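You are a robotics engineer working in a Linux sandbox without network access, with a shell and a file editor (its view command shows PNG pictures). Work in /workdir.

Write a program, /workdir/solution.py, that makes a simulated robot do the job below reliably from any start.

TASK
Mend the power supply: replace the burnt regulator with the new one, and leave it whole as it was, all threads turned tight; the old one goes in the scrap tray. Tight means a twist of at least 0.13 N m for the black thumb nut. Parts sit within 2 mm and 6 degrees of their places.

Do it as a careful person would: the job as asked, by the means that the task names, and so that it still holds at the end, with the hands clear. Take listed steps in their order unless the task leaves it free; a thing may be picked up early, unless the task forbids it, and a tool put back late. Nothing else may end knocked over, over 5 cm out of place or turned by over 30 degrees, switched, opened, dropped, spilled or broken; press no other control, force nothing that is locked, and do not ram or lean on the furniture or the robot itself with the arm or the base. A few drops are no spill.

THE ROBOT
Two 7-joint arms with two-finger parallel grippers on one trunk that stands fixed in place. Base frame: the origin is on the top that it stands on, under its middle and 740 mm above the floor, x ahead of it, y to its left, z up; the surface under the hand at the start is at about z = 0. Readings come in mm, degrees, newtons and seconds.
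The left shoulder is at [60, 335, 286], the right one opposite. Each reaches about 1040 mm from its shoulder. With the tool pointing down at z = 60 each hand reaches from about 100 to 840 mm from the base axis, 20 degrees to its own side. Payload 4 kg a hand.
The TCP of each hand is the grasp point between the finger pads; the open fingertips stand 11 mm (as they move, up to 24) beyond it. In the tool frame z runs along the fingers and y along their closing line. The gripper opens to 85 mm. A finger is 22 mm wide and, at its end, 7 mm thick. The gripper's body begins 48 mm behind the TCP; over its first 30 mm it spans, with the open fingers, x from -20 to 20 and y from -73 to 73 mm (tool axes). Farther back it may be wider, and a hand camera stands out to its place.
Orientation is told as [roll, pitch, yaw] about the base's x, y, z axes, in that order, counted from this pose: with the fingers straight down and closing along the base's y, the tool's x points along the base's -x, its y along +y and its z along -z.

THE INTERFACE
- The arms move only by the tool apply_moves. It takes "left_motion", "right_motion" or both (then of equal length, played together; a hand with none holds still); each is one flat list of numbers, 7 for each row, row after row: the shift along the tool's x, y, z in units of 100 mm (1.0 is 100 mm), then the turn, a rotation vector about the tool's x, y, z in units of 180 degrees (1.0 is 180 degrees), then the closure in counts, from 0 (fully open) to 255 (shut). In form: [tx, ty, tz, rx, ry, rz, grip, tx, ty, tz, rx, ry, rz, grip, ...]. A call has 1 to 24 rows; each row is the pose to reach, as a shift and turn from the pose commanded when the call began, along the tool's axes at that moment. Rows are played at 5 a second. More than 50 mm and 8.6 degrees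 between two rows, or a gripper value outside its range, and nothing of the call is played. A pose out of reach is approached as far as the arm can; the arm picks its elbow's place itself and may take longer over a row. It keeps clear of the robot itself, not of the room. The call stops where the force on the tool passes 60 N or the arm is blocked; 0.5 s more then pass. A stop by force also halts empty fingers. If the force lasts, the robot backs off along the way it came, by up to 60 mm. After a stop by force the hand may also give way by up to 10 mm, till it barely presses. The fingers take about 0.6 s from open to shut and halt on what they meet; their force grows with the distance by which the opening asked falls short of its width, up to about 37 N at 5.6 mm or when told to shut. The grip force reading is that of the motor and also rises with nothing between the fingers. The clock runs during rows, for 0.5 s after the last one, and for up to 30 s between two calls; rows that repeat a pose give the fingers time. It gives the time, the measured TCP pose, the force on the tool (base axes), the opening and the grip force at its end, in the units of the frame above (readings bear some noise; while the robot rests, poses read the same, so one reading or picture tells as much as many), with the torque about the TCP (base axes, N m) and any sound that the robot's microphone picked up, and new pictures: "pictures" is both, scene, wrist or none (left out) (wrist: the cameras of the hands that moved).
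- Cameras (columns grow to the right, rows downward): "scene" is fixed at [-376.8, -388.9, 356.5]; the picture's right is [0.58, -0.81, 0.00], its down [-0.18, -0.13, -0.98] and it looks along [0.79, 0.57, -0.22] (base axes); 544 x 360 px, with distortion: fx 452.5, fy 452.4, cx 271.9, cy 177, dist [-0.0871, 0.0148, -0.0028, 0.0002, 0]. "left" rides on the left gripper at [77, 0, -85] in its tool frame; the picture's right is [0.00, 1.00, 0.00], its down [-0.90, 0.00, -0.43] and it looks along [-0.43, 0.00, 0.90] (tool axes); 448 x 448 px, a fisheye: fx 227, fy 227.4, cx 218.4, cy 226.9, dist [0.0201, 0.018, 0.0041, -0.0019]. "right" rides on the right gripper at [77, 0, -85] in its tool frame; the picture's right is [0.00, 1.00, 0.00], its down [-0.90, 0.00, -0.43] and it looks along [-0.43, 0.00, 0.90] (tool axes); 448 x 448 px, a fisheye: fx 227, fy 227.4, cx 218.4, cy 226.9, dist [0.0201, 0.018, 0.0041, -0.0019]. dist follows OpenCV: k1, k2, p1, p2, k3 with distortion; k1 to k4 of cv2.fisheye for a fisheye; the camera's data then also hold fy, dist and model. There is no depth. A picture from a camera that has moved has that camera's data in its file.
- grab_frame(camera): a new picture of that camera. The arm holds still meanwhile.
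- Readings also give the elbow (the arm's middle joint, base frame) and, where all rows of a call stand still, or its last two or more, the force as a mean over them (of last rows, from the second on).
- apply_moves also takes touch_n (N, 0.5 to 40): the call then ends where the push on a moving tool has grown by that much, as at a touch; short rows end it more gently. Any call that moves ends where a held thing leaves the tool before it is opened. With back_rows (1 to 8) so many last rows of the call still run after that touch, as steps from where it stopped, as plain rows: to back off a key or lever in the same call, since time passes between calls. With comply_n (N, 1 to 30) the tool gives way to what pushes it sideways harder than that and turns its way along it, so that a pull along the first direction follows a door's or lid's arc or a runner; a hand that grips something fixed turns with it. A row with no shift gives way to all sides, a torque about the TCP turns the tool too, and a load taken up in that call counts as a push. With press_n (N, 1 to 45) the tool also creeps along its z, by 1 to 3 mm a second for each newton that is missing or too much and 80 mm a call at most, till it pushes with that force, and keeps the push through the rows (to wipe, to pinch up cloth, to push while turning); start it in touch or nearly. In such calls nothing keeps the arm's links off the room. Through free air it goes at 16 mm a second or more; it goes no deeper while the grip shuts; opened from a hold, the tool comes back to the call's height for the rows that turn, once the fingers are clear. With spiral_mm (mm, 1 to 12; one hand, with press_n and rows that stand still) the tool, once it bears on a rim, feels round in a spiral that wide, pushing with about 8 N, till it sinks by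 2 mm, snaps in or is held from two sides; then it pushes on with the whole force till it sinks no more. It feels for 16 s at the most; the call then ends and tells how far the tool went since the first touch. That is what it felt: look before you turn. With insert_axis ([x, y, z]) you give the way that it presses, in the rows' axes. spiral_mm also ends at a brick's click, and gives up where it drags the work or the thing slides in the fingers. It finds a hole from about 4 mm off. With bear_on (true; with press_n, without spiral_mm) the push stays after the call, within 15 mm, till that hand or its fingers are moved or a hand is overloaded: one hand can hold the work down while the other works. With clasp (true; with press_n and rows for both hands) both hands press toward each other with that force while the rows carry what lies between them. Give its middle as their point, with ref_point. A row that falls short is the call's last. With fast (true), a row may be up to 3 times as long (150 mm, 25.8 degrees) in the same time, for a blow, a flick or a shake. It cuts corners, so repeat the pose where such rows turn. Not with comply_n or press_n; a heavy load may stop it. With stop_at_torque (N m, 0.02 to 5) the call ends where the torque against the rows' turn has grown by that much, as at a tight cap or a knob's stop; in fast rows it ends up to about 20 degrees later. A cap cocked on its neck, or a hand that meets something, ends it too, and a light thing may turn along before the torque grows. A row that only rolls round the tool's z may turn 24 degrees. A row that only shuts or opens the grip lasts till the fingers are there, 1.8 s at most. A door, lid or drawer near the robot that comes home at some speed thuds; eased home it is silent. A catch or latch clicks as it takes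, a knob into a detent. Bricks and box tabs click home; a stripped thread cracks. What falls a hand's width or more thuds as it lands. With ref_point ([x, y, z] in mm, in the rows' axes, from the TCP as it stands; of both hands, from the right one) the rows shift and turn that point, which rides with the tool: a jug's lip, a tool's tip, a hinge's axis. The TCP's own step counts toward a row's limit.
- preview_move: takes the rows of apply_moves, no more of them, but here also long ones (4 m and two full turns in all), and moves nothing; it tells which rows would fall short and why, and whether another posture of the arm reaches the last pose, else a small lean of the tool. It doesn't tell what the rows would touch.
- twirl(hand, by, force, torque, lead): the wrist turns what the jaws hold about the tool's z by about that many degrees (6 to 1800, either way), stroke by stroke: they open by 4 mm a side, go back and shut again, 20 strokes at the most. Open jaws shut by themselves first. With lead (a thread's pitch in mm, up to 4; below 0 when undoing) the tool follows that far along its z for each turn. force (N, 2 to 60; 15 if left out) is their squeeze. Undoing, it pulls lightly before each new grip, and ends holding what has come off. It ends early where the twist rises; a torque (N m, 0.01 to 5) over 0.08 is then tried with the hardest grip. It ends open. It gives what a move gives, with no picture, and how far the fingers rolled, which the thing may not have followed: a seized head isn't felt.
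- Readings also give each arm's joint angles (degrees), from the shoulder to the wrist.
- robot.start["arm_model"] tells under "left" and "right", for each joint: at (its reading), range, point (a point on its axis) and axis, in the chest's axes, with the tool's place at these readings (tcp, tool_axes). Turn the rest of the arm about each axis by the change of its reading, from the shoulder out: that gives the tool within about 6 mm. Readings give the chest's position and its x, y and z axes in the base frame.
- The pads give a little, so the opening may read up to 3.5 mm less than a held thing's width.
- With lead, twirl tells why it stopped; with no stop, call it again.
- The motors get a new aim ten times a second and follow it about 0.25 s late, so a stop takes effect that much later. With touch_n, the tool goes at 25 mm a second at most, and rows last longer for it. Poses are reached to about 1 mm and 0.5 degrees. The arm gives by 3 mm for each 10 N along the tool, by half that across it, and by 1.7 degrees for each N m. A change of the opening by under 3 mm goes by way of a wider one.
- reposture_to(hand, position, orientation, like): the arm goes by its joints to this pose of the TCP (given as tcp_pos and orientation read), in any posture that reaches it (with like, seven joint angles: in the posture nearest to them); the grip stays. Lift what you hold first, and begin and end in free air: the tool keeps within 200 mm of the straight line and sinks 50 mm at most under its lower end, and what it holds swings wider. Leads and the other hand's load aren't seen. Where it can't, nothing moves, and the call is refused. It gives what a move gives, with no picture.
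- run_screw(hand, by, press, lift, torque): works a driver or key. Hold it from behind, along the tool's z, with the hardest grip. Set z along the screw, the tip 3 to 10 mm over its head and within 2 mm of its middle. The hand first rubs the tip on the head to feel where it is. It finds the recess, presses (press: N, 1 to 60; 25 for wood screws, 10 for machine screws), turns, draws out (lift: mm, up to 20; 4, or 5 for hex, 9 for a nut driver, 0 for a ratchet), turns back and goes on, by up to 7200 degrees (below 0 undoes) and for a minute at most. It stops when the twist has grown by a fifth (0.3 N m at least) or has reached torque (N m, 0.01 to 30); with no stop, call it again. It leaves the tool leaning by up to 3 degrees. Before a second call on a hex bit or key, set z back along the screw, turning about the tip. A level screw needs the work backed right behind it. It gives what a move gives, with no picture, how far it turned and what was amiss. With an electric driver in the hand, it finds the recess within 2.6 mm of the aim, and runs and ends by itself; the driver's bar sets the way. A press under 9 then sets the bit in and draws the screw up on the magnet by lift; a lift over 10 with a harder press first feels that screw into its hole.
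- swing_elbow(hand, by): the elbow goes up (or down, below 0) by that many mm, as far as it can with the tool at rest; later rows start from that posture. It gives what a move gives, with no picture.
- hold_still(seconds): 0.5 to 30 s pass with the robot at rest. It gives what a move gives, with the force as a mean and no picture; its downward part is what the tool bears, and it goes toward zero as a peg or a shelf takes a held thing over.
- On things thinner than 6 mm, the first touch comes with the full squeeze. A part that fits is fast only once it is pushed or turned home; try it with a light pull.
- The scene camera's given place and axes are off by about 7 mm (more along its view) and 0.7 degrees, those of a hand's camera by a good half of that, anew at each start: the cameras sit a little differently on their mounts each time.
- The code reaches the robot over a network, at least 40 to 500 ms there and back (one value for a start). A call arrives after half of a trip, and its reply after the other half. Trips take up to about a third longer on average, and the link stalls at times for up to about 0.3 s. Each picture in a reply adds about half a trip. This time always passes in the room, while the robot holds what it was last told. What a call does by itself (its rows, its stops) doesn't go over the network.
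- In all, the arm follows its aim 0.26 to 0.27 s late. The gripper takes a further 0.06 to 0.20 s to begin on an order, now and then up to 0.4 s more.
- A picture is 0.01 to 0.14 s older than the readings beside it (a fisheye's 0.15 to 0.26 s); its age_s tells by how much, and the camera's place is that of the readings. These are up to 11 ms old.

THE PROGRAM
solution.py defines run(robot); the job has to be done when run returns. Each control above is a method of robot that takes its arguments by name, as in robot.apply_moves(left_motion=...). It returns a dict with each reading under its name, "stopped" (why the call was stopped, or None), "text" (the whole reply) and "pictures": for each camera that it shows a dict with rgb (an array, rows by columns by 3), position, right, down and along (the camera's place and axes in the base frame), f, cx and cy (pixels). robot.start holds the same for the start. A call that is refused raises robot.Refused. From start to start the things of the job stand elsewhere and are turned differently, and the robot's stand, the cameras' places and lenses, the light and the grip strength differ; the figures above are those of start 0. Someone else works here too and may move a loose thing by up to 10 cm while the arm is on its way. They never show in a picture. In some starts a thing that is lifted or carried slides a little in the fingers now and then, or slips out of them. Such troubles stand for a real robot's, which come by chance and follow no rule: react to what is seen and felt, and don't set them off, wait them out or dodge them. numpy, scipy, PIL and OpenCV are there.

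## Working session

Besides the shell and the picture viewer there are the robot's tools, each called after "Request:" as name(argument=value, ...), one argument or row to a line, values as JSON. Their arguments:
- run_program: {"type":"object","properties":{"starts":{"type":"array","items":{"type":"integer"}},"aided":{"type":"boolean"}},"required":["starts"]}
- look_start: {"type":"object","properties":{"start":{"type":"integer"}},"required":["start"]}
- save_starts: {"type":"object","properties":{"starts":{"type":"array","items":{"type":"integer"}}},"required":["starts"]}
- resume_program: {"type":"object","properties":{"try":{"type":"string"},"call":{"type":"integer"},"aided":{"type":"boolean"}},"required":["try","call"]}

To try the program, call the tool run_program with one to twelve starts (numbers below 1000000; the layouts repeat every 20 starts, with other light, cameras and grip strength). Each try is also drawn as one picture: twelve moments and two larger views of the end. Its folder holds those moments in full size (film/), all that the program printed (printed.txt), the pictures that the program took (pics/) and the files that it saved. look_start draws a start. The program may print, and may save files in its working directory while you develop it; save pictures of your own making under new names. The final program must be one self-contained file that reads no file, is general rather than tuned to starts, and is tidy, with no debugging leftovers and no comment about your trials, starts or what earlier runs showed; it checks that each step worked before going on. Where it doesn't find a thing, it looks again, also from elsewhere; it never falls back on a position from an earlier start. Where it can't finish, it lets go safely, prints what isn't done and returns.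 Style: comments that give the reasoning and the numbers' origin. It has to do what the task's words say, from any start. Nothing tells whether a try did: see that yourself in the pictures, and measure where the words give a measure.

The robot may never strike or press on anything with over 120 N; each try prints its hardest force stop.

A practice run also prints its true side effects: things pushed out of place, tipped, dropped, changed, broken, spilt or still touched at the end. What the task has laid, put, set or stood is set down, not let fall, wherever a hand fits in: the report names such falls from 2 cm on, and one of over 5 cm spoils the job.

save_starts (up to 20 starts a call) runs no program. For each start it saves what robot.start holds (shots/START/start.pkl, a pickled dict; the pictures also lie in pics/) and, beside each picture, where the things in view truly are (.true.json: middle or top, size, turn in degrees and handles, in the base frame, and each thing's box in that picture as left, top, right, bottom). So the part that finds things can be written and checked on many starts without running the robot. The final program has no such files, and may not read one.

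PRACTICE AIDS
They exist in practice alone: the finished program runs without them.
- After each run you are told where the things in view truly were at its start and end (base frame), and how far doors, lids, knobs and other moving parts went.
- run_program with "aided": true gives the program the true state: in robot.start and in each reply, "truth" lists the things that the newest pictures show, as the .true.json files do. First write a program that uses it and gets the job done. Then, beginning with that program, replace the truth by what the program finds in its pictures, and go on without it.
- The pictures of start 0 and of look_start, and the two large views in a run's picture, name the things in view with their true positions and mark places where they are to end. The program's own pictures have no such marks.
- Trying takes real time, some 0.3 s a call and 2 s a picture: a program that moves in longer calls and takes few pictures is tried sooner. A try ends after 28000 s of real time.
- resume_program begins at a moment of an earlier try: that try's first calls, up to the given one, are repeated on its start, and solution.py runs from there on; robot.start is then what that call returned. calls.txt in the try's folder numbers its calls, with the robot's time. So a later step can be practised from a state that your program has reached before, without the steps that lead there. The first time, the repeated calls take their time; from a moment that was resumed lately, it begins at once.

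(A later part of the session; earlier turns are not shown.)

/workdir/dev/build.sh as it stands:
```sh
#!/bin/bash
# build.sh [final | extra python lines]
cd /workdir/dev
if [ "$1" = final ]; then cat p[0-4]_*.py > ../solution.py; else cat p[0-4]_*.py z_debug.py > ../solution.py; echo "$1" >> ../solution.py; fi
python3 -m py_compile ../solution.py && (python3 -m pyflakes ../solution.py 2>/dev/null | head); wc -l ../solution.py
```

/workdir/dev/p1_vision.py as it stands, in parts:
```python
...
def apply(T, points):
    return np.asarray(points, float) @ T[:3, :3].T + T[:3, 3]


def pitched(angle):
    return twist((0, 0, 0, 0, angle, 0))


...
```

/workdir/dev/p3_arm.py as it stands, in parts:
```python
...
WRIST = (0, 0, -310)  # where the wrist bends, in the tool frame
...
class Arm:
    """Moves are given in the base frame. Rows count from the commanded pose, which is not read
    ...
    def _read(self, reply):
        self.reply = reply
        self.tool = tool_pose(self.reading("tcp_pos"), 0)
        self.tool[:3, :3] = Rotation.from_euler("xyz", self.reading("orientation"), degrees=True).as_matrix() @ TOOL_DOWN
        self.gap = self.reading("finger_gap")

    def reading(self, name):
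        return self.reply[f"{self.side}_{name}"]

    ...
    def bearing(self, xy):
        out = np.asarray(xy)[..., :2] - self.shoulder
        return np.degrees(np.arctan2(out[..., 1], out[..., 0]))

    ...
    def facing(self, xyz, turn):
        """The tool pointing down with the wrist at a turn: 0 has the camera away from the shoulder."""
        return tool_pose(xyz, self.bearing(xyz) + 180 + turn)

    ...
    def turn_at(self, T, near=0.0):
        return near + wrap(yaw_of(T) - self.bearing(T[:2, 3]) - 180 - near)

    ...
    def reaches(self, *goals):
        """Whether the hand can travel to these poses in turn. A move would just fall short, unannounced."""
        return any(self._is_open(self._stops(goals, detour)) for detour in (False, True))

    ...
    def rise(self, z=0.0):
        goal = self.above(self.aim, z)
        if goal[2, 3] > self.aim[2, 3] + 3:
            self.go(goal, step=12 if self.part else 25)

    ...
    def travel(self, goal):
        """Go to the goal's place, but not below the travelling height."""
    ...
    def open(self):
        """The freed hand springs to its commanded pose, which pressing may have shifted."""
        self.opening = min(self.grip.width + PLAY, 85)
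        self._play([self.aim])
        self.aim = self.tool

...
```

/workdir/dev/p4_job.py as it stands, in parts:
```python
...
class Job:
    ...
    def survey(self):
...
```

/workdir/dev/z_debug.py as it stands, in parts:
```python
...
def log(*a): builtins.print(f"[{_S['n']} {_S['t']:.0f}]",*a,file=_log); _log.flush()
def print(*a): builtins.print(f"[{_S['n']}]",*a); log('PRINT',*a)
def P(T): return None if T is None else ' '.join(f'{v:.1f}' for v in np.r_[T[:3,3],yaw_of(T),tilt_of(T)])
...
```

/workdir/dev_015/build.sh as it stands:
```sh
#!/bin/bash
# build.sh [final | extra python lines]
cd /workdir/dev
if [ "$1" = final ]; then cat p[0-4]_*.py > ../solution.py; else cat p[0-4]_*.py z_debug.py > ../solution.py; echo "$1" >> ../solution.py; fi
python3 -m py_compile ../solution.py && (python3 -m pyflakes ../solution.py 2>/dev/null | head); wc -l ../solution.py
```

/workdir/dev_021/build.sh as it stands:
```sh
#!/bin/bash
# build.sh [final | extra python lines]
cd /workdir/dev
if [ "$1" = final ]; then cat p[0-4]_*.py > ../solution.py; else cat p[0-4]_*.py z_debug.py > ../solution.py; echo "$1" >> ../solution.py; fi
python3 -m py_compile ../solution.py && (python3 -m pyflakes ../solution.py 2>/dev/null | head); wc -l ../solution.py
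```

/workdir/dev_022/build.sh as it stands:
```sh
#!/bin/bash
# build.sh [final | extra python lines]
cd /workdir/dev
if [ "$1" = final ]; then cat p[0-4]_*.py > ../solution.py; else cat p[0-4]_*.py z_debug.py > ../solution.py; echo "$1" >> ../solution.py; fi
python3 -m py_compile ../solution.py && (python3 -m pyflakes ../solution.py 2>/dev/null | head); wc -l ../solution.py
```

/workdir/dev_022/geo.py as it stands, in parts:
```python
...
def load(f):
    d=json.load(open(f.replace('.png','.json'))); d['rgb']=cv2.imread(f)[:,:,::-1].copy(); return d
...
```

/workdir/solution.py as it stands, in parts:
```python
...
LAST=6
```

```bash
cd /workdir/dev; cat lg.sh; ./lg.sh 024_start112 295 480 | cut -c1-230 | head -120
```

```text
#!/bin/bash
# lg.sh run from to
awk -v a=${2:-0} -v b=${3:-99999} '{n=substr($1,2)+0; if(n>=a&&n<=b)print}' /workdir/runs/$1/log.txt | sed -E 's/stopped in row/row/; s/\((right|left) hand\): //; s/the force on the tool changed.*/touch/; s/the torque grew.*/torque/; s/ \(1 is at the shoulder\)//; s/; another posture.*/ AP/; s/hand would fall short: row [0-9, ]*//' | cut -c1-200
[303 498]  sits cover False 271.0 -59.0 0.0 62.0 0.0 0.25 [-2.   0.   0.   0.   0.  -0.2] TRUE [344. 168.] z0.0 y163.0 t180
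[303 498]  hunt cover 4 0.75 n416 [342.9 167.1  33. ] t175 TRUE [344.0, 168.0, 36.0] t180 y163.0
[303 498]  note cover askew 344.0 170.3 68.8 -17.5 174.7
[305 532]  parked left
[306 532]   preview right (row 4: joint 1 at its end; short by 119.0 mm and 37.0 degrees AP
[307 532]   preview right (row 7: the arm would meet the other arm; short by 214.0 mm and 0.0 degrees AP
[308 532]  grip cover right w76 plain False rest 180 tool 343.8 169.8 62.8 162.5 174.7 z-of-x -0.00 z-of-y 0.09
[314 541] PRINT Trying again: the hand fell short of its goal.
[315 541]   preview right (row 2: joint 1 at its end; short by 210.0 mm and 33.0 degrees AP
[316 541]   preview right (row 2: joint 1 at its end; short by 56.0 mm and 9.0 degrees AP
[317 541]   preview right (row 2: joint 1 at its end; short by 211.0 mm and 11.0 degrees AP
[318 541]   preview right (row 2: joint 1 at its end; short by 56.0 mm and 9.0 degrees AP
[319 541]   preview right (row 2: joint 1 at its end; short by 210.0 mm and 14.0 degrees AP
[320 541]   preview right (row 2: joint 1 at its end; short by 56.0 mm and 9.0 degrees AP
[321 541]   preview right (row 2: joint 1 at its end; short by 159.0 mm and 35.0 degrees AP
[322 541]   preview right (row 2: joint 1 at its end; short by 56.0 mm and 9.0 degrees AP
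[323 541]   preview right (row 2: joint 1 at its end; short by 210.0 mm and 45.0 degrees AP
[324 541]   preview right (row 2: joint 1 at its end; short by 56.0 mm and 9.0 degrees AP
[325 541]   preview right (row 2: joint 1 at its end; short by 211.0 mm and 53.0 degrees AP
[326 541]   preview right (row 2: joint 1 at its end; short by 56.0 mm and 9.0 degrees AP
[327 541]   preview right (row 2: joint 1 at its end; short by 211.0 mm and 62.0 degrees AP
[328 541]   preview right (row 2: joint 1 at its end; short by 56.0 mm and 9.0 degrees AP
[329 541]   preview right (row 2: joint 1 at its end; short by 159.0 mm and 45.0 degrees AP
[330 541]   preview right (row 2: joint 1 at its end; short by 56.0 mm and 9.0 degrees AP
[331 541]   preview right (row 2: joint 1 at its end; short by 104.0 mm and 62.0 degrees AP
[332 541]   preview right (row 2: joint 1 at its end; short by 56.0 mm and 9.0 degrees AP
[333 541]   preview right (row 2: joint 1 at its end; short by 105.0 mm and 59.0 degrees AP
[334 541]   preview right (row 2: joint 1 at its end; short by 56.0 mm and 9.0 degrees AP
[335 541]   preview right (row 2: joint 1 at its end; short by 211.0 mm and 109.0 degrees AP
[336 541]   preview right (row 2: joint 1 at its end; short by 56.0 mm and 9.0 degrees AP
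[337 541]   preview right (row 2: joint 1 at its end; short by 78.0 mm and 62.0 degrees AP
[338 541]   preview right (row 2: joint 1 at its end; short by 56.0 mm and 9.0 degrees AP
[339 541]   preview right (row 2: joint 1 at its end; short by 103.0 mm and 100.0 degrees AP
[340 541]   preview right (row 2: joint 1 at its end; short by 56.0 mm and 9.0 degrees AP
[341 541]   preview right (row 2: joint 1 at its end; short by 104.0 mm and 89.0 degrees AP
[342 541]   preview right (row 2: joint 1 at its end; short by 56.0 mm and 9.0 degrees AP
[343 541]   preview right (row 2: joint 1 at its end; short by 103.0 mm and 75.0 degrees AP
[344 541]   preview right (row 2: joint 1 at its end; short by 56.0 mm and 9.0 degrees AP
[345 541]   preview right (row 2: joint 1 at its end; short by 79.0 mm and 100.0 degrees AP
[346 541]   preview right (row 2: joint 1 at its end; short by 56.0 mm and 9.0 degrees AP
[347 541]   preview right (row 2: joint 1 at its end; short by 44.0 mm and 34.0 degrees AP
[348 541]   preview right (row 2: joint 1 at its end; short by 56.0 mm and 9.0 degrees AP
[349 541]   preview right (row 2: joint 1 at its end; short by 46.0 mm and 15.0 degrees AP
[350 541]   preview right (row 2: joint 1 at its end; short by 56.0 mm and 9.0 degrees AP
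[351 541]   preview right (row 2: joint 1 at its end; short by 47.0 mm and 8.0 degrees AP
[352 541]   preview right (row 2: joint 1 at its end; short by 56.0 mm and 9.0 degrees AP
[353 541]   preview right (row 2: joint 1 at its end; short by 49.0 mm and 36.0 degrees AP
[354 541]   preview right (row 2: joint 1 at its end; short by 56.0 mm and 9.0 degrees AP
[355 541]   preview right (row 2: joint 1 at its end; short by 46.0 mm and 36.0 degrees AP
[356 541]   preview right (row 2: joint 1 at its end; short by 56.0 mm and 9.0 degrees AP
[357 541]   preview right (row 2: joint 1 at its end; short by 46.0 mm and 44.0 degrees AP
[358 541]   preview right (row 2: joint 1 at its end; short by 56.0 mm and 9.0 degrees AP
[359 541]   preview right (row 2: joint 1 at its end; short by 47.0 mm and 52.0 degrees AP
[360 541]   preview right (row 2: joint 1 at its end; short by 56.0 mm and 9.0 degrees AP
[361 541]   preview right (row 2: joint 1 at its end; short by 47.0 mm and 35.0 degrees AP
[362 541]   preview right (row 2: joint 1 at its end; short by 56.0 mm and 9.0 degrees AP
[363 541]   preview right (row 2: joint 1 at its end; short by 19.0 mm and 43.0 degrees AP
[364 541]   preview right (row 2: joint 1 at its end; short by 56.0 mm and 9.0 degrees AP
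[365 541]   preview right (row 2: joint 1 at its end; short by 45.0 mm and 99.0 degrees AP
[366 541]   preview right (row 2: joint 1 at its end; short by 56.0 mm and 9.0 degrees AP
[367 541]   preview right (row 2: joint 1 at its end; short by 46.0 mm and 96.0 degrees AP
[368 541]   preview right (row 2: joint 1 at its end; short by 56.0 mm and 9.0 degrees AP
[369 541]   preview right (row 2: joint 1 at its end; short by 21.0 mm and 43.0 degrees AP
[370 541]   preview right (row 2: joint 1 at its end; short by 56.0 mm and 9.0 degrees AP
[371 541]   preview right (row 2: joint 1 at its end; short by 21.0 mm and 78.0 degrees AP
[372 541]   preview right (row 2: joint 1 at its end; short by 56.0 mm and 9.0 degrees AP
[373 541]   preview right (row 2: joint 1 at its end; short by 21.0 mm and 68.0 degrees AP
[374 541]   preview right (row 2: joint 1 at its end; short by 56.0 mm and 9.0 degrees AP
[375 541]   preview right (row 2: joint 1 at its end; short by 21.0 mm and 60.0 degrees AP
[376 541]   preview right (row 2: joint 1 at its end; short by 56.0 mm and 9.0 degrees AP
[377 541]   preview right (row 2: joint 1 at its end; short by 23.0 mm and 78.0 degrees AP
[378 541]   preview right (row 2: joint 1 at its end; short by 56.0 mm and 9.0 degrees AP
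[379 541]   preview right (row 2: joint 1 at its end; short by 161.0 mm and 16.0 degrees AP
[380 541]   preview right (row 2: joint 1 at its end; short by 56.0 mm and 9.0 degrees AP
[381 541]   preview right (row 2: joint 1 at its end; short by 161.0 mm and 4.0 degrees AP
[382 541]   preview right (row 2: joint 1 at its end; short by 56.0 mm and 9.0 degrees AP
[383 541]   preview right (row 2: joint 1 at its end; short by 161.0 mm and 8.0 degrees AP
[384 541]   preview right (row 2: joint 1 at its end; short by 56.0 mm and 9.0 degrees AP
[385 541]   preview right (row 2: joint 1 at its end; short by 236.0 mm and 33.0 degrees AP
[386 541]   preview right (row 2: joint 1 at its end; short by 56.0 mm and 9.0 degrees AP
[387 541]   preview right (row 2: joint 1 at its end; short by 161.0 mm and 24.0 degrees; no clear posture reaches the last pose fro
[388 541]   preview right (row 2: joint 1 at its end; short by 56.0 mm and 9.0 degrees; no clear posture reaches the last pose fr
[389 541]   preview right (row 2: joint 1 at its end; short by 161.0 mm and 28.0 degrees; no clear posture reaches the last pose fro
[390 541]   preview right (row 2: joint 1 at its end; short by 56.0 mm and 9.0 degrees; no clear posture reaches the last pose fr
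[391 541]   preview right (row 2: joint 1 at its end; short by 161.0 mm and 32.0 degrees AP
[392 541]   preview right (row 2: joint 1 at its end; short by 56.0 mm and 9.0 degrees AP
[393 541]   preview right (row 2: joint 1 at its end; short by 237.0 mm and 46.0 degrees AP
[394 541]   preview right (row 2: joint 1 at its end; short by 56.0 mm and 9.0 degrees AP
[395 541]   preview right (row 2: joint 1 at its end; short by 161.0 mm and 64.0 degrees; no clear posture reaches the last pose fro
[396 541]   preview right (row 2: joint 1 at its end; short by 56.0 mm and 9.0 degrees; no clear posture reaches the last pose fr
[397 541]   preview right (row 2: joint 1 at its end; short by 162.0 mm and 59.0 degrees; no clear posture reaches the last pose fro
[398 541]   preview right (row 2: joint 1 at its end; short by 56.0 mm and 9.0 degrees; no clear posture reaches the last pose fr
[399 541]   preview right (row 2: joint 1 at its end; short by 161.0 mm and 56.0 degrees AP
[400 541]   preview right (row 2: joint 1 at its end; short by 56.0 mm and 9.0 degrees AP
[401 541]   preview right (row 2: joint 1 at its end; short by 118.0 mm and 62.0 degrees AP
[402 541]   preview right (row 2: joint 1 at its end; short by 56.0 mm and 9.0 degrees AP
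[403 541]   preview right (row 2: joint 1 at its end; short by 161.0 mm and 103.0 degrees AP
[404 541]   preview right (row 2: joint 1 at its end; short by 56.0 mm and 9.0 degrees AP
[405 541]   preview right (row 2: joint 1 at its end; short by 160.0 mm and 90.0 degrees AP
[406 541]   preview right (row 2: joint 1 at its end; short by 56.0 mm and 9.0 degrees AP
[407 541]   preview right (row 2: joint 1 at its end; short by 162.0 mm and 80.0 degrees AP
[408 541]   preview right (row 2: joint 1 at its end; short by 56.0 mm and 9.0 degrees AP
[409 541]   preview right (row 2: joint 1 at its end; short by 118.0 mm and 101.0 degrees AP
[410 541]   preview right (row 2: joint 1 at its end; short by 56.0 mm and 9.0 degrees AP
[422 558]   SWING [115.3, -388.2, 695.3] [121.4, -11.5, 104.9, 110.1, 11.9, 67.4, -51.2] None
[431 567]  sits cover False 271.0 -59.0 0.0 62.0 0.0 0.35 [ 1.8  5.1  0.   0.   0.  -0. ] TRUE [344. 168.] z0.0 y163.0 t180
[431 567]  hunt cover 4 0.41 n395 [512.5 -97.1  74.9] t77 TRUE [344.0, 168.0, 36.0] t180 y163.0
[432 567]   preview right (row 3: joint 1 at its end; short by 76.0 mm and 36.0 degrees AP
[433 567]   preview right (row 3: joint 1 at its end; short by 40.0 mm and 7.0 degrees AP
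[434 567]   preview right (row 3: joint 1 at its end; short by 75.0 mm and 30.0 degrees AP
[435 567]   preview right (row 3: joint 1 at its end; short by 40.0 mm and 7.0 degrees AP
[436 567]   preview right (row 3: joint 1 at its end; short by 66.0 mm and 23.0 degrees AP
[437 567]   preview right (row 3: joint 1 at its end; short by 36.0 mm and 6.0 degrees AP
[438 567]   preview right (row 3: joint 1 at its end; short by 58.0 mm and 30.0 degrees AP
[439 567]   preview right (row 3: joint 1 at its end; short by 40.0 mm and 7.0 degrees AP
[440 567]   preview right (row 3: joint 1 at its end; short by 50.0 mm and 13.0 degrees AP
[441 567]   preview right (row 3: joint 1 at its end; short by 30.0 mm and 5.0 degrees AP
[442 567]   preview right (row 3: joint 1 at its end; short by 50.0 mm and 11.0 degrees AP
[443 567]   preview right (row 3: joint 1 at its end; short by 30.0 mm and 5.0 degrees AP
[444 567]   preview right (row 3: joint 1 at its end; short by 70.0 mm and 15.0 degrees AP
```

```bash
cd /workdir/runs; ls | tail -40; awk '$1>=296 && $1<=345' 024_start112/elbow.txt | cut -c1-200
```

```text
020_start68
020_start70
021_start60
021_start63
022_start80
022_start81
022_start82
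022_start83
022_start84
022_start85
022_start86
022_start87
022_start88
022_start89
022_start90
022_start91
023_start100
023_start101
023_start102
023_start103
023_start104
023_start105
023_start106
023_start107
023_start108
023_start109
023_start110
023_start111
024_start101
024_start102
024_start103
024_start104
024_start111
024_start112
024_start113
024_start114
024_start115
024_start116
024_start117
024_start118
296 a l 343.4 168.0 270.0 0.0 0.0 -170.5 86.6 295.2 704.7 63.2 5.2 37.0 109.3 -3.3 66.6 -34.5
297 a l 343.4 168.0 270.1 0.0 0.0 -170.5 86.6 295.2 704.7 63.2 5.2 37.0 109.2 -3.3 66.6 -34.5
301 a l 344.2 168.4 222.6 0.2 0.1 -90.4 93.0 261.9 699.4 68.8 9.8 45.5 115.4 -8.0 57.8 -109.0
302 a l 344.1 168.4 222.7 0.2 0.1 -90.4 93.0 261.9 699.4 68.8 9.8 45.5 115.4 -8.0 57.8 -109.0
305 a l 301.2 559.5 339.8 0.1 -0.1 -136.8 101.3 321.5 704.5 22.3 4.7 72.6 98.6 -4.7 80.1 7.8
310 a r 326.6 -41.8 341.8 3.6 -0.2 154.8 297.6 -336.0 635.0 175.6 -34.9 91.9 85.9 33.7 95.7 -106.9
311 a r 327.8 -41.4 342.3 3.3 0.1 154.9 298.6 -336.4 631.4 175.5 -35.4 90.9 85.9 34.6 96.0 -107.7
312 a r 327.7 -41.4 342.4 3.3 0.1 154.8 298.6 -336.4 631.4 175.5 -35.4 90.9 85.9 34.6 96.0 -107.7
313 a r 327.7 -41.3 342.4 3.3 0.1 154.8 298.6 -336.4 631.4 175.5 -35.4 90.9 85.9 34.6 96.0 -107.7
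314 a r 327.8 -41.4 342.4 3.3 0.1 154.8 298.6 -336.4 631.4 175.5 -35.4 90.9 85.9 34.6 96.0 -107.7
```

```bash
cd /workdir/runs; awk '$3=="r"' 024_start112/elbow.txt | awk 'NR%3==1' | cut -c1-200 | head -70; cat ../dev/elb.py; python3 - <<'E'
import pickle,glob
d=pickle.load(open(sorted(glob.glob('/workdir/shots/*/start.pkl'))[0],'rb'))
import pprint; pprint.pprint(d['arm_model'])
E
```

```text
5 s r 405.2 -362.7 334.4 0.0 -0.1 -0.1 98.0 -395.1 699.0 109.0 -11.1 105.7 97.6 10.9 79.5 174.8
9 a r 271.2 -58.0 183.8 -0.1 0.0 112.5 286.6 -336.3 640.6 175.4 -33.4 101.6 117.2 38.0 61.3 -159.7
17 s r 272.7 -60.0 271.0 -0.1 -0.2 -167.6 152.4 -329.0 697.2 173.3 -13.4 113.6 107.0 12.9 68.1 -51.7
24 a r 273.8 -61.5 185.4 0.0 -0.2 -7.6 397.1 -349.2 537.3 175.4 -54.1 80.7 117.2 54.1 81.4 59.7
37 a r 362.0 -457.1 338.5 0.0 0.0 -167.4 73.7 -351.9 703.7 83.7 -3.7 105.4 99.7 3.7 79.3 33.6
311 a r 327.8 -41.4 342.3 3.3 0.1 154.9 298.6 -336.4 631.4 175.5 -35.4 90.9 85.9 34.6 96.0 -107.7
314 a r 327.8 -41.4 342.4 3.3 0.1 154.8 298.6 -336.4 631.4 175.5 -35.4 90.9 85.9 34.6 96.0 -107.7
418 a r 380.6 -279.1 270.6 -0.1 -0.1 149.6 233.9 -556.6 593.9 125.4 -43.6 73.3 110.0 41.3 86.4 -91.4
424 a r 380.5 -280.5 270.2 0.0 0.2 -130.0 170.6 -505.2 652.7 119.4 -30.3 83.0 110.3 31.0 75.9 4.2
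430 a r 378.8 -279.7 223.1 0.0 -0.1 -50.0 287.4 -579.3 539.5 130.5 -54.1 71.6 116.3 50.3 88.3 57.8
import numpy as np,glob,sys
from scipy.spatial.transform import Rotation as R
for f in sorted(glob.glob(f'/workdir/runs/{sys.argv[1]}/elbow.txt')):
    rows=[l.split() for l in open(f)]; a=np.array([r[3:] for r in rows],float); n=[int(r[0]) for r in rows]; sg=np.array([1 if r[2]=='l' else -1 for r in rows])
    z=R.from_euler('xyz',a[:,3:6],degrees=True).apply([0,0,-1]); W=a[:,:3]-310*z; S=np.c_[60+0*sg,335*sg]; o=W[:,:2]-S; e=a[:,6:8]-S
    side=(o[:,0]*e[:,1]-o[:,1]*e[:,0])/np.linalg.norm(o,axis=1); lean=np.degrees(np.arccos(-z[:,2]))
    i=np.abs(side).argmax(); j=a[:,8].argmin()
    print(f.split('/')[-2],'aside pct',np.percentile(np.abs(side),[50,90,99]).round(),'max',side[i].round(),'n',n[i],'lean',lean[i].round(),'| min z',a[j,8],'n',n[j],'lean',lean[j].round())
{'left': {'at': [4.57, 21.92, 43.72, 81.0, -15.04, 83.0, -141.11],
          'axis': [[0.0, 0.0, -1.0],
                   [0.0797, 0.9968, 0.0],
                   [0.3721, -0.0297, 0.9277],
                   [-0.5816, 0.7715, 0.258],
                   [0.7727, 0.623, -0.1213],
                   [-0.6276, 0.7785, 0.0005],
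                   [0.0001, 0.0007, -1.0]],
          'point': [[60.0, 330.0, -128.3],
                    [60.4, 335.4, 0.0],
                    [139.2, 335.5, 195.2],
                    [221.2, 324.3, 388.7],
                    [386.0, 449.2, 361.8],
                    [467.9, 515.1, 348.9],
                    [468.1, 515.1, 181.5]],
          'range': [[-175.0, 175.0],
                    [-126.0, 126.0],
                    [-175.0, 175.0],
                    [2.0, 145.0],
                    [-175.0, 175.0],
                    [-117.0, 117.0],
                    [-175.0, 175.0]],
          'slides': [False, False, False, False, False, False, False],
          'tcp': [468.1, 515.2, 39.4],
          'tool_axes': [[-1.0, 0.0002, -0.0001],
                        [0.0002, 1.0, 0.0007],
                        [0.0001, 0.0007, -1.0]]},
 'right': {'at': [41.86, 19.22, -2.97, 87.02, 1.02, 73.78, 135.04],
           'axis': [[0.0, 0.0, 1.0],
                    [-0.6674, 0.7447, 0.0],
                    [-0.2452, -0.2197, -0.9443],
                    [-0.7029, 0.7111, 0.017],
                    [-0.6795, -0.6784, 0.2792],
                    [-0.7065, 0.7077, 0.0],
                    [-0.0001, 0.0, 1.0]],
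           'point': [[60.0, -330.0, -128.3],
                     [63.6, -334.0, 0.0],
                     [119.4, -292.5, 198.7],
                     [166.5, -241.8, 397.4],
                     [303.7, -95.8, 339.4],
                     [375.5, -23.8, 309.8],
                     [375.4, -23.7, 142.3]],
           'range': [[-175.0, 175.0],
                     [-126.0, 126.0],
                     [-175.0, 175.0],
                     [2.0, 145.0],
                     [-175.0, 175.0],
                     [-117.0, 117.0],
                     [-175.0, 175.0]],
           'slides': [False, False, False, False, False, False, False],
           'tcp': [375.4, -23.7, 0.3],
           'tool_axes': [[-1.0, 0.0001, -0.0001],
                         [0.0001, 1.0, 0.0],
                         [0.0001, 0.0, -1.0]]}}
```

```bash
cd /workdir/runs; ls 023_start102 | head -30; ./../dev/lg.sh 023_start102 | grep -n -E "blocked|stopped|limit" | head; cd /workdir/dev; python3 elb.py '024_*'; python3 - <<'E'
import pickle,glob,numpy as np
for f in sorted(glob.glob('/workdir/shots/*/start.pkl'),key=lambda s:int(s.split('/')[-2])):
    d=pickle.load(open(f,'rb')); print(f.split('/')[-2],d['left_joint angles'],d['right_joint angles'],d['left_elbow'],d['right_elbow'])
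E
```

```text
calls.txt
film
film.png
log.txt
looks.pkl
pics
printed.txt
solution.py
state_0_0.pkl
state_116_2.pkl
state_200_3.pkl
state_23_1.pkl
85:[285 559]   move {} [388.8, -349.9, 344.0] [-0.2, 0.2, -171.9] F [0.0, 0.4, -0.6] T [-0.01, -0.03, -0.01] gap 85.0 row 18 the arm was blocked (upper arm on something the right upper arm leant on somet
86:[285 559] PRINT Trying again: the hand was stopped.
104:[310 610]   move {} [388.6, -340.1, 341.8] [0.3, 0.0, -169.9] F [0.9, 1.1, 0.3] T [-0.01, 0.01, -0.01] gap 85.0 row 18 the arm was blocked (upper arm on something the right upper arm leant on somethin
105:[310 610] PRINT Trying again: the hand was stopped.
123:[335 660]   move {} [387.5, -338.5, 343.0] [0.0, -0.2, -169.6] F [0.0, -0.4, -0.4] T [0.02, 0.0, 0.0] gap 85.0 row 18 the arm was blocked (upper arm on something the right upper arm leant on something
124:[335 660] PRINT Trying again: the hand was stopped.
142:[360 710]   move {} [390.1, -338.0, 339.4] [0.0, 0.1, -169.5] F [-0.2, 0.0, -0.9] T [0.0, 0.04, 0.01] gap 85.0 row 18 the arm was blocked (upper arm on something the right upper arm leant on something
143:[360 710] PRINT Trying again: the hand was stopped.
161:[385 761]   move {} [388.0, -335.4, 340.3] [0.1, 0.3, -169.3] F [0.0, 0.2, 1.0] T [0.03, 0.0, 0.01] gap 85.0 row 18 the arm was blocked (upper arm on something the right upper arm leant on something, 
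162:[385 761] PRINT Trying again: the hand was stopped.
024_start101 aside pct [105. 184. 259.] max -265.0 n 267 lean 60.0 | min z 347.7 n 265 lean 60.0
024_start102 aside pct [124. 155. 171.] max 182.0 n 358 lean 0.0 | min z 467.2 n 96 lean 0.0
024_start103 aside pct [116. 212. 242.] max -258.0 n 156 lean 0.0 | min z 476.6 n 158 lean 0.0
024_start104 aside pct [102. 182. 188.] max -189.0 n 151 lean 0.0 | min z 451.5 n 35 lean 0.0
024_start111 aside pct [116. 134. 143.] max -144.0 n 95 lean 0.0 | min z 466.2 n 87 lean 0.0
024_start112 aside pct [201. 243. 274.] max -280.0 n 429 lean 0.0 | min z 513.4 n 164 lean 0.0
024_start113 aside pct [130. 193. 210.] max -225.0 n 126 lean 0.0 | min z 449.0 n 128 lean 1.0
024_start114 aside pct [ 77. 253. 265.] max -268.0 n 279 lean 0.0 | min z 436.2 n 201 lean 60.0
024_start115 aside pct [236. 256. 261.] max 262.0 n 167 lean 0.0 | min z 545.0 n 55 lean 0.0
024_start116 aside pct [131. 185. 206.] max -219.0 n 153 lean 0.0 | min z 448.3 n 153 lean 0.0
024_start117 aside pct [ 63. 185. 221.] max -232.0 n 155 lean 0.0 | min z 470.9 n 249 lean 0.0
024_start118 aside pct [ 80. 240. 315.] max -317.0 n 39 lean 0.0 | min z 376.5 n 233 lean 60.0
0 [4.6, 21.9, 43.7, 81.0, -15.0, 83.0, -141.1] [41.9, 19.2, -3.0, 87.0, 1.0, 73.8, 135.0] [219.2, 320.3, 674.0] [164.7, -242.4, 683.3]
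1 [-6.2, 13.3, 26.9, 88.7, -6.1, 79.5, -146.4] [48.1, 23.4, 0.0, 79.3, 0.0, 77.3, 131.9] [155.6, 346.4, 697.2] [177.2, -207.9, 670.8]
2 [-17.2, 24.6, 27.1, 77.9, -11.1, 80.1, -135.9] [46.7, 22.0, -0.1, 81.5, 0.0, 76.4, 133.2] [228.7, 387.9, 668.8] [170.2, -219.7, 675.1]
3 [33.7, -2.9, 24.9, 96.1, 1.2, 86.5, 171.1] [44.4, 17.9, 0.0, 74.5, 0.0, 87.6, 135.6] [48.3, 343.9, 708.0] [156.4, -243.4, 685.1]
4 [-12.0, 13.6, 27.9, 91.9, -6.5, 76.1, -139.1] [52.5, 24.2, 4.6, 66.2, -2.0, 89.6, 131.7] [158.7, 358.5, 692.9] [169.6, -197.8, 668.1]
5 [12.3, 13.7, 43.7, 100.9, -10.1, 69.4, -145.8] [47.4, 20.5, 1.1, 71.8, -0.4, 87.6, 133.7] [165.8, 318.3, 691.7] [165.1, -224.8, 678.8]
6 [-31.7, 23.7, -73.6, 92.5, 23.0, 81.1, 135.7] [21.0, 10.2, -19.3, 88.1, 3.4, 82.3, 139.5] [193.1, 424.1, 672.0] [129.4, -309.4, 698.7]
7 [-0.9, 14.6, -28.4, 96.3, 7.3, 71.0, 150.9] [0.3, 17.3, -35.5, 79.1, 10.0, 86.7, 144.9] [164.2, 339.7, 696.1] [184.0, -337.0, 688.8]
8 [123.4, -34.4, 73.9, 102.6, 32.9, 88.5, 126.3] [7.5, 22.2, -33.1, 80.7, 12.1, 80.6, 139.4] [196.1, 521.8, 633.7] [214.0, -318.2, 678.8]
9 [7.9, 23.0, -30.8, 88.0, 12.2, 72.4, 139.6] [-18.9, 18.1, -56.8, 83.2, 15.1, 86.7, 142.6] [219.4, 317.7, 672.2] [177.0, -380.5, 688.8]
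10 [-21.7, 24.9, 20.6, 82.5, -8.9, 74.2, -137.1] [49.6, 23.5, 1.5, 75.3, -0.6, 81.2, 131.8] [226.4, 403.1, 667.5] [171.0, -206.3, 671.9]
11 [-0.4, 6.4, 32.6, 90.9, -3.5, 83.7, -146.7] [52.1, 27.1, 1.3, 73.9, -0.7, 79.0, 129.1] [111.9, 339.6, 704.4] [178.3, -184.2, 659.2]
12 [21.4, 23.5, -20.1, 64.9, 7.9, 92.9, 140.4] [29.5, 21.3, 61.1, 80.0, -18.5, 89.3, -149.9] [215.8, 275.6, 672.2] [203.5, -260.4, 677.5]
13 [15.0, 12.0, 43.6, 85.7, -8.3, 85.6, -151.4] [51.5, 23.0, 4.4, 68.2, -1.7, 88.9, 132.6] [151.6, 312.9, 696.4] [166.5, -202.4, 674.9]
14 [20.1, 37.5, -21.7, 59.4, 13.0, 85.2, 141.4] [-1.2, 25.3, 36.4, 81.9, -15.1, 77.7, -141.8] [299.9, 250.3, 620.5] [243.4, -339.0, 666.0]
15 [-5.7, 3.7, 16.0, 94.1, -1.0, 82.3, -158.2] [45.6, 19.0, 0.6, 76.3, -0.2, 84.7, 135.0] [90.0, 340.6, 706.0] [156.2, -236.4, 683.3]
16 [-8.1, 20.3, 32.6, 75.1, -10.8, 87.6, -140.5] [43.4, 17.0, -0.4, 77.7, 0.1, 85.3, 136.3] [205.0, 357.3, 678.8] [151.7, -248.9, 687.3]
17 [-1.2, 21.0, 36.4, 77.4, -12.3, 85.6, -143.2] [50.5, 22.4, 4.0, 74.9, -1.5, 82.8, 133.3] [213.2, 340.7, 679.1] [163.7, -206.5, 673.1]
18 [27.4, 24.6, 62.9, 87.6, -22.1, 81.3, -143.3] [24.0, 12.4, -18.3, 88.1, 3.9, 80.2, 137.4] [222.7, 254.9, 665.0] [142.5, -301.0, 697.9]
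19 [-23.3, 23.3, 26.5, 74.1, -10.2, 84.9, -131.2] [51.6, 26.2, 0.5, 68.8, -0.2, 84.9, 128.9] [211.4, 405.0, 669.7] [179.6, -186.0, 663.1]/workdir/dev/elb.py:6: RuntimeWarning: invalid value encountered in arccos
  side=(o[:,0]*e[:,1]-o[:,1]*e[:,0])/np.linalg.norm(o,axis=1); lean=np.degrees(np.arccos(-z[:,2]))
```

```bash
cd /workdir/dev; cat > x_post.py <<'E'
def _j(a,msg):
    w=apply(a.tool,WRIST); log(msg,a.side,P(a.tool),'bear',round(a.bearing(w)),'turn',round(a.turn_at(a.tool)),a.reading('joint angles'),a.reading('elbow'))
def _straight(a):
    a.rise(300)
    w=apply(a.tool,WRIST); j=a.reading('joint angles')
    like=[float(-a.sign*a.bearing(w)),20,0,85,0,75,float(-a.sign*a.turn_at(a.tool))]
    _j(a,'before')
    try:
        r=a.robot.reposture_to(hand=a.side,position=a.reading('tcp_pos'),orientation=a.reading('orientation'),like=like)
        a._read(r); a.aim=a.tool; log(r['text'][:60].replace('\n',' | '),[l for l in r['text'].split('\n') if not l.startswith(('left','right','chest','t:'))])
    except a.robot.Refused as e: pass
    _j(a,'after')
def exp(job):
    Arm.lift_elbow=lambda s:None
    for a in job.arms: _straight(a)
    job.survey(); a=job.arm; _j(a,'surveyed')
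    for k in range(2):
        for xy in ((300,0),(200,100*a.sign),(400,200*a.sign)):
            for turn,lean in ((-90,60),(90,60),(0,-30),(120,-30)):
                T=a.facing((*xy,200),turn)@pitched(lean if k else 0)
                if a.reaches(T):
                    try: a.travel(T); _j(a,f'lean {lean*k}')
                    except Upset as e: log(e)
            a.travel(a.facing((*xy,300),0)); _straight(a)
HOOK={0:exp}; LAST=0
E
./build.sh "$(cat x_post.py)"
```

```text
1891 ../solution.py
```

Request:
run_program(
  starts=[112,108,102],
  aided=true,
)

```text
start 112: the program ran to its end; ended at 229 s after 130 calls; force stops 0; side effects: none; picture: runs/025_start112/film.png
truly, at the start (base frame, mm): power supply case middle [266.0, -57.0, 55.0], turned -118.0 degrees; regulator middle [257.0, 184.0, 7.0], turned -124.0 degrees; supply cover middle [271.0, -60.0, 84.0], turned -118.0 degrees; black thumb nut middle [296.0, -14.0, 109.0], turned -118.0 degrees; black thumb nut middle [247.0, -106.0, 109.0], turned -118.0 degrees; scrap tray top [334.0, -260.0, 4.0], turned -90.0 degrees; tool box lid middle [613.0, -480.0, 167.0], turned to -0.0 degrees (shut 0.0, open 105.0); power supply leaflet middle [561.0, 79.0, 133.0], turned -81.0 degrees; scrap tray middle [334.0, -260.0, 13.0], turned -90.0 degrees; tool box middle [614.0, -480.0, 62.0], turned -92.0 degrees
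truly, at the end (base frame, mm): power supply case middle [266.0, -57.0, 55.0], turned -118.0 degrees; regulator middle [257.0, 184.0, 7.0], turned -124.0 degrees; supply cover middle [271.0, -60.0, 84.0], turned -118.0 degrees; black thumb nut middle [296.0, -14.0, 109.0], turned -118.0 degrees; black thumb nut middle [247.0, -106.0, 109.0], turned -118.0 degrees; scrap tray top [334.0, -260.0, 4.0], turned -90.0 degrees; scrap tray middle [334.0, -260.0, 13.0], turned -90.0 degrees; tool box lid middle [613.0, -480.0, 167.0], turned to -0.0 degrees (shut 0.0, open 105.0); oscilloscope scale knob middle [574.0, 431.0, 115.0], turned to 0.0 degrees (shut 0.0, open 270.0); power supply leaflet middle [561.0, 79.0, 133.0], turned -81.0 degrees; oscilloscope time knob middle [576.0, 389.0, 115.0], turned to 0.0 degrees (shut 0.0, open 270.0); oscilloscope level knob middle [575.0, 411.0, 72.0], turned to 0.0 degrees (shut 0.0, open 270.0); oscilloscope middle [644.0, 520.0, 80.0], turned -87.0 degrees; tool box middle [614.0, -480.0, 62.0], turned -92.0 degrees
truly, parts that move: tool box lid turns from 0 (shut) to 105 (open) degrees: -0 at the start, -0 to -0 on the way, -0 at the end; oscilloscope scale knob turns from 0 (shut) to 270 (open) degrees: 0 at the start, 0 to 0 on the way, 0 at the end; oscilloscope time knob turns from 0 (shut) to 270 (open) degrees: 0 at the start, 0 to 0 on the way, 0 at the end; oscilloscope level knob turns from 0 (shut) to 270 (open) degrees: 0 at the start, 0 to 0 on the way, 0 at the end; oscilloscope power button slides from 0 (shut) to 2 (open) mm: -0 at the start, -0 to -0 on the way, -0 at the end
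[130] Done: the new regulator is in, the supply is closed, and the burnt one is in the scrap tray.

start 108: the program ran to its end; ended at 255 s after 132 calls; force stops 0; side effects: none; picture: runs/025_start108/film.png
truly, at the start (base frame, mm): power supply case middle [389.0, 138.0, 55.0], turned -95.0 degrees; regulator middle [383.0, -17.0, 7.0], turned 103.0 degrees; supply cover middle [395.0, 137.0, 84.0], turned -95.0 degrees; black thumb nut middle [399.0, 189.0, 109.0], turned -95.0 degrees; black thumb nut middle [391.0, 86.0, 109.0], turned -95.0 degrees; scrap tray top [303.0, -171.0, 4.0], turned 164.0 degrees; scrap tray middle [303.0, -171.0, 13.0], turned 164.0 degrees; oscilloscope time knob middle [676.0, 439.0, 115.0], turned to 0.0 degrees (shut 0.0, open 270.0); oscilloscope scale knob middle [674.0, 481.0, 115.0], turned to 0.0 degrees (shut 0.0, open 270.0); oscilloscope level knob middle [675.0, 461.0, 72.0], turned to 0.0 degrees (shut 0.0, open 270.0); power supply leaflet middle [683.0, 86.0, 133.0], turned -80.0 degrees
truly, at the end (base frame, mm): power supply case middle [389.0, 138.0, 55.0], turned -95.0 degrees; regulator middle [383.0, -17.0, 7.0], turned 103.0 degrees; supply cover middle [395.0, 137.0, 84.0], turned -95.0 degrees; black thumb nut middle [399.0, 189.0, 109.0], turned -95.0 degrees; black thumb nut middle [391.0, 86.0, 109.0], turned -95.0 degrees; scrap tray top [303.0, -171.0, 4.0], turned 164.0 degrees; power supply leaflet middle [683.0, 86.0, 133.0], turned -80.0 degrees; oscilloscope time knob middle [676.0, 439.0, 115.0], turned to 0.0 degrees (shut 0.0, open 270.0); oscilloscope scale knob middle [674.0, 481.0, 115.0], turned to 0.0 degrees (shut 0.0, open 270.0); oscilloscope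 level knob middle [675.0, 461.0, 72.0], turned to 0.0 degrees (shut 0.0, open 270.0)
truly, parts that move: oscilloscope time knob turns from 0 (shut) to 270 (open) degrees: 0 at the start, 0 to 0 on the way, 0 at the end; oscilloscope scale knob turns from 0 (shut) to 270 (open) degrees: 0 at the start, 0 to 0 on the way, 0 at the end; oscilloscope level knob turns from 0 (shut) to 270 (open) degrees: 0 at the start, 0 to 0 on the way, 0 at the end; tool box lid turns from 0 (shut) to 105 (open) degrees: -0 at the start, -0 to -0 on the way, -0 at the end
[132] Done: the new regulator is in, the supply is closed, and the burnt one is in the scrap tray.

start 102: the program ran to its end; ended at 225 s after 131 calls; force stops 0; side effects: none; picture: runs/025_start102/film.png
truly, at the start (base frame, mm): power supply case middle [327.0, 224.0, 55.0], turned -47.0 degrees; regulator middle [281.0, -35.0, 7.0], turned -12.0 degrees; supply cover middle [332.0, 228.0, 84.0], turned -47.0 degrees; black thumb nut middle [296.0, 266.0, 109.0], turned -47.0 degrees; black thumb nut middle [367.0, 190.0, 109.0], turned -47.0 degrees; scrap tray top [384.0, -60.0, 4.0], turned -90.0 degrees; scrap tray middle [384.0, -60.0, 13.0], turned -90.0 degrees; power supply leaflet middle [647.0, 189.0, 133.0], turned -90.0 degrees; oscilloscope time knob middle [626.0, 589.0, 115.0], turned to 0.0 degrees (shut 0.0, open 270.0); oscilloscope scale knob middle [624.0, 631.0, 115.0], turned to 0.0 degrees (shut 0.0, open 270.0); oscilloscope level knob middle [625.0, 611.0, 72.0], turned to 0.0 degrees (shut 0.0, open 270.0); sixth socket switch middle [806.0, 505.0, 337.0], turned to 7.0 degrees (shut -7.0, open 7.0); tool box lid middle [663.0, -280.0, 167.0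], turned to -0.0 degrees (shut 0.0, open 105.0)
truly, at the end (base frame, mm): power supply case middle [327.0, 224.0, 55.0], turned -47.0 degrees; regulator middle [281.0, -35.0, 7.0], turned -12.0 degrees; supply cover middle [332.0, 228.0, 84.0], turned -47.0 degrees; black thumb nut middle [296.0, 266.0, 109.0], turned -47.0 degrees; black thumb nut middle [367.0, 190.0, 109.0], turned -47.0 degrees; scrap tray top [384.0, -60.0, 4.0], turned -90.0 degrees; tool box lid middle [663.0, -280.0, 167.0], turned to -0.0 degrees (shut 0.0, open 105.0); scrap tray middle [384.0, -60.0, 13.0], turned -90.0 degrees; tool box middle [664.0, -280.0, 62.0], turned -92.0 degrees; oscilloscope time knob middle [626.0, 589.0, 115.0], turned to 0.0 degrees (shut 0.0, open 270.0); oscilloscope scale knob middle [624.0, 631.0, 115.0], turned to 0.0 degrees (shut 0.0, open 270.0); oscilloscope level knob middle [625.0, 611.0, 72.0], turned to 0.0 degrees (shut 0.0, open 270.0)
truly, parts that move: oscilloscope time knob turns from 0 (shut) to 270 (open) degrees: 0 at the start, 0 to 0 on the way, 0 at the end; oscilloscope scale knob turns from 0 (shut) to 270 (open) degrees: 0 at the start, 0 to 0 on the way, 0 at the end; oscilloscope level knob turns from 0 (shut) to 270 (open) degrees: 0 at the start, 0 to 0 on the way, 0 at the end; sixth socket switch turns from -7 (shut) to 7 (open) degrees: 7 at the start, 7 to 7 on the way, 7 at the end; tool box lid turns from 0 (shut) to 105 (open) degrees: -0 at the start, -0 to -0 on the way, -0 at the end
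[131] Done: the new regulator is in, the supply is closed, and the burnt one is in the scrap tray.
```

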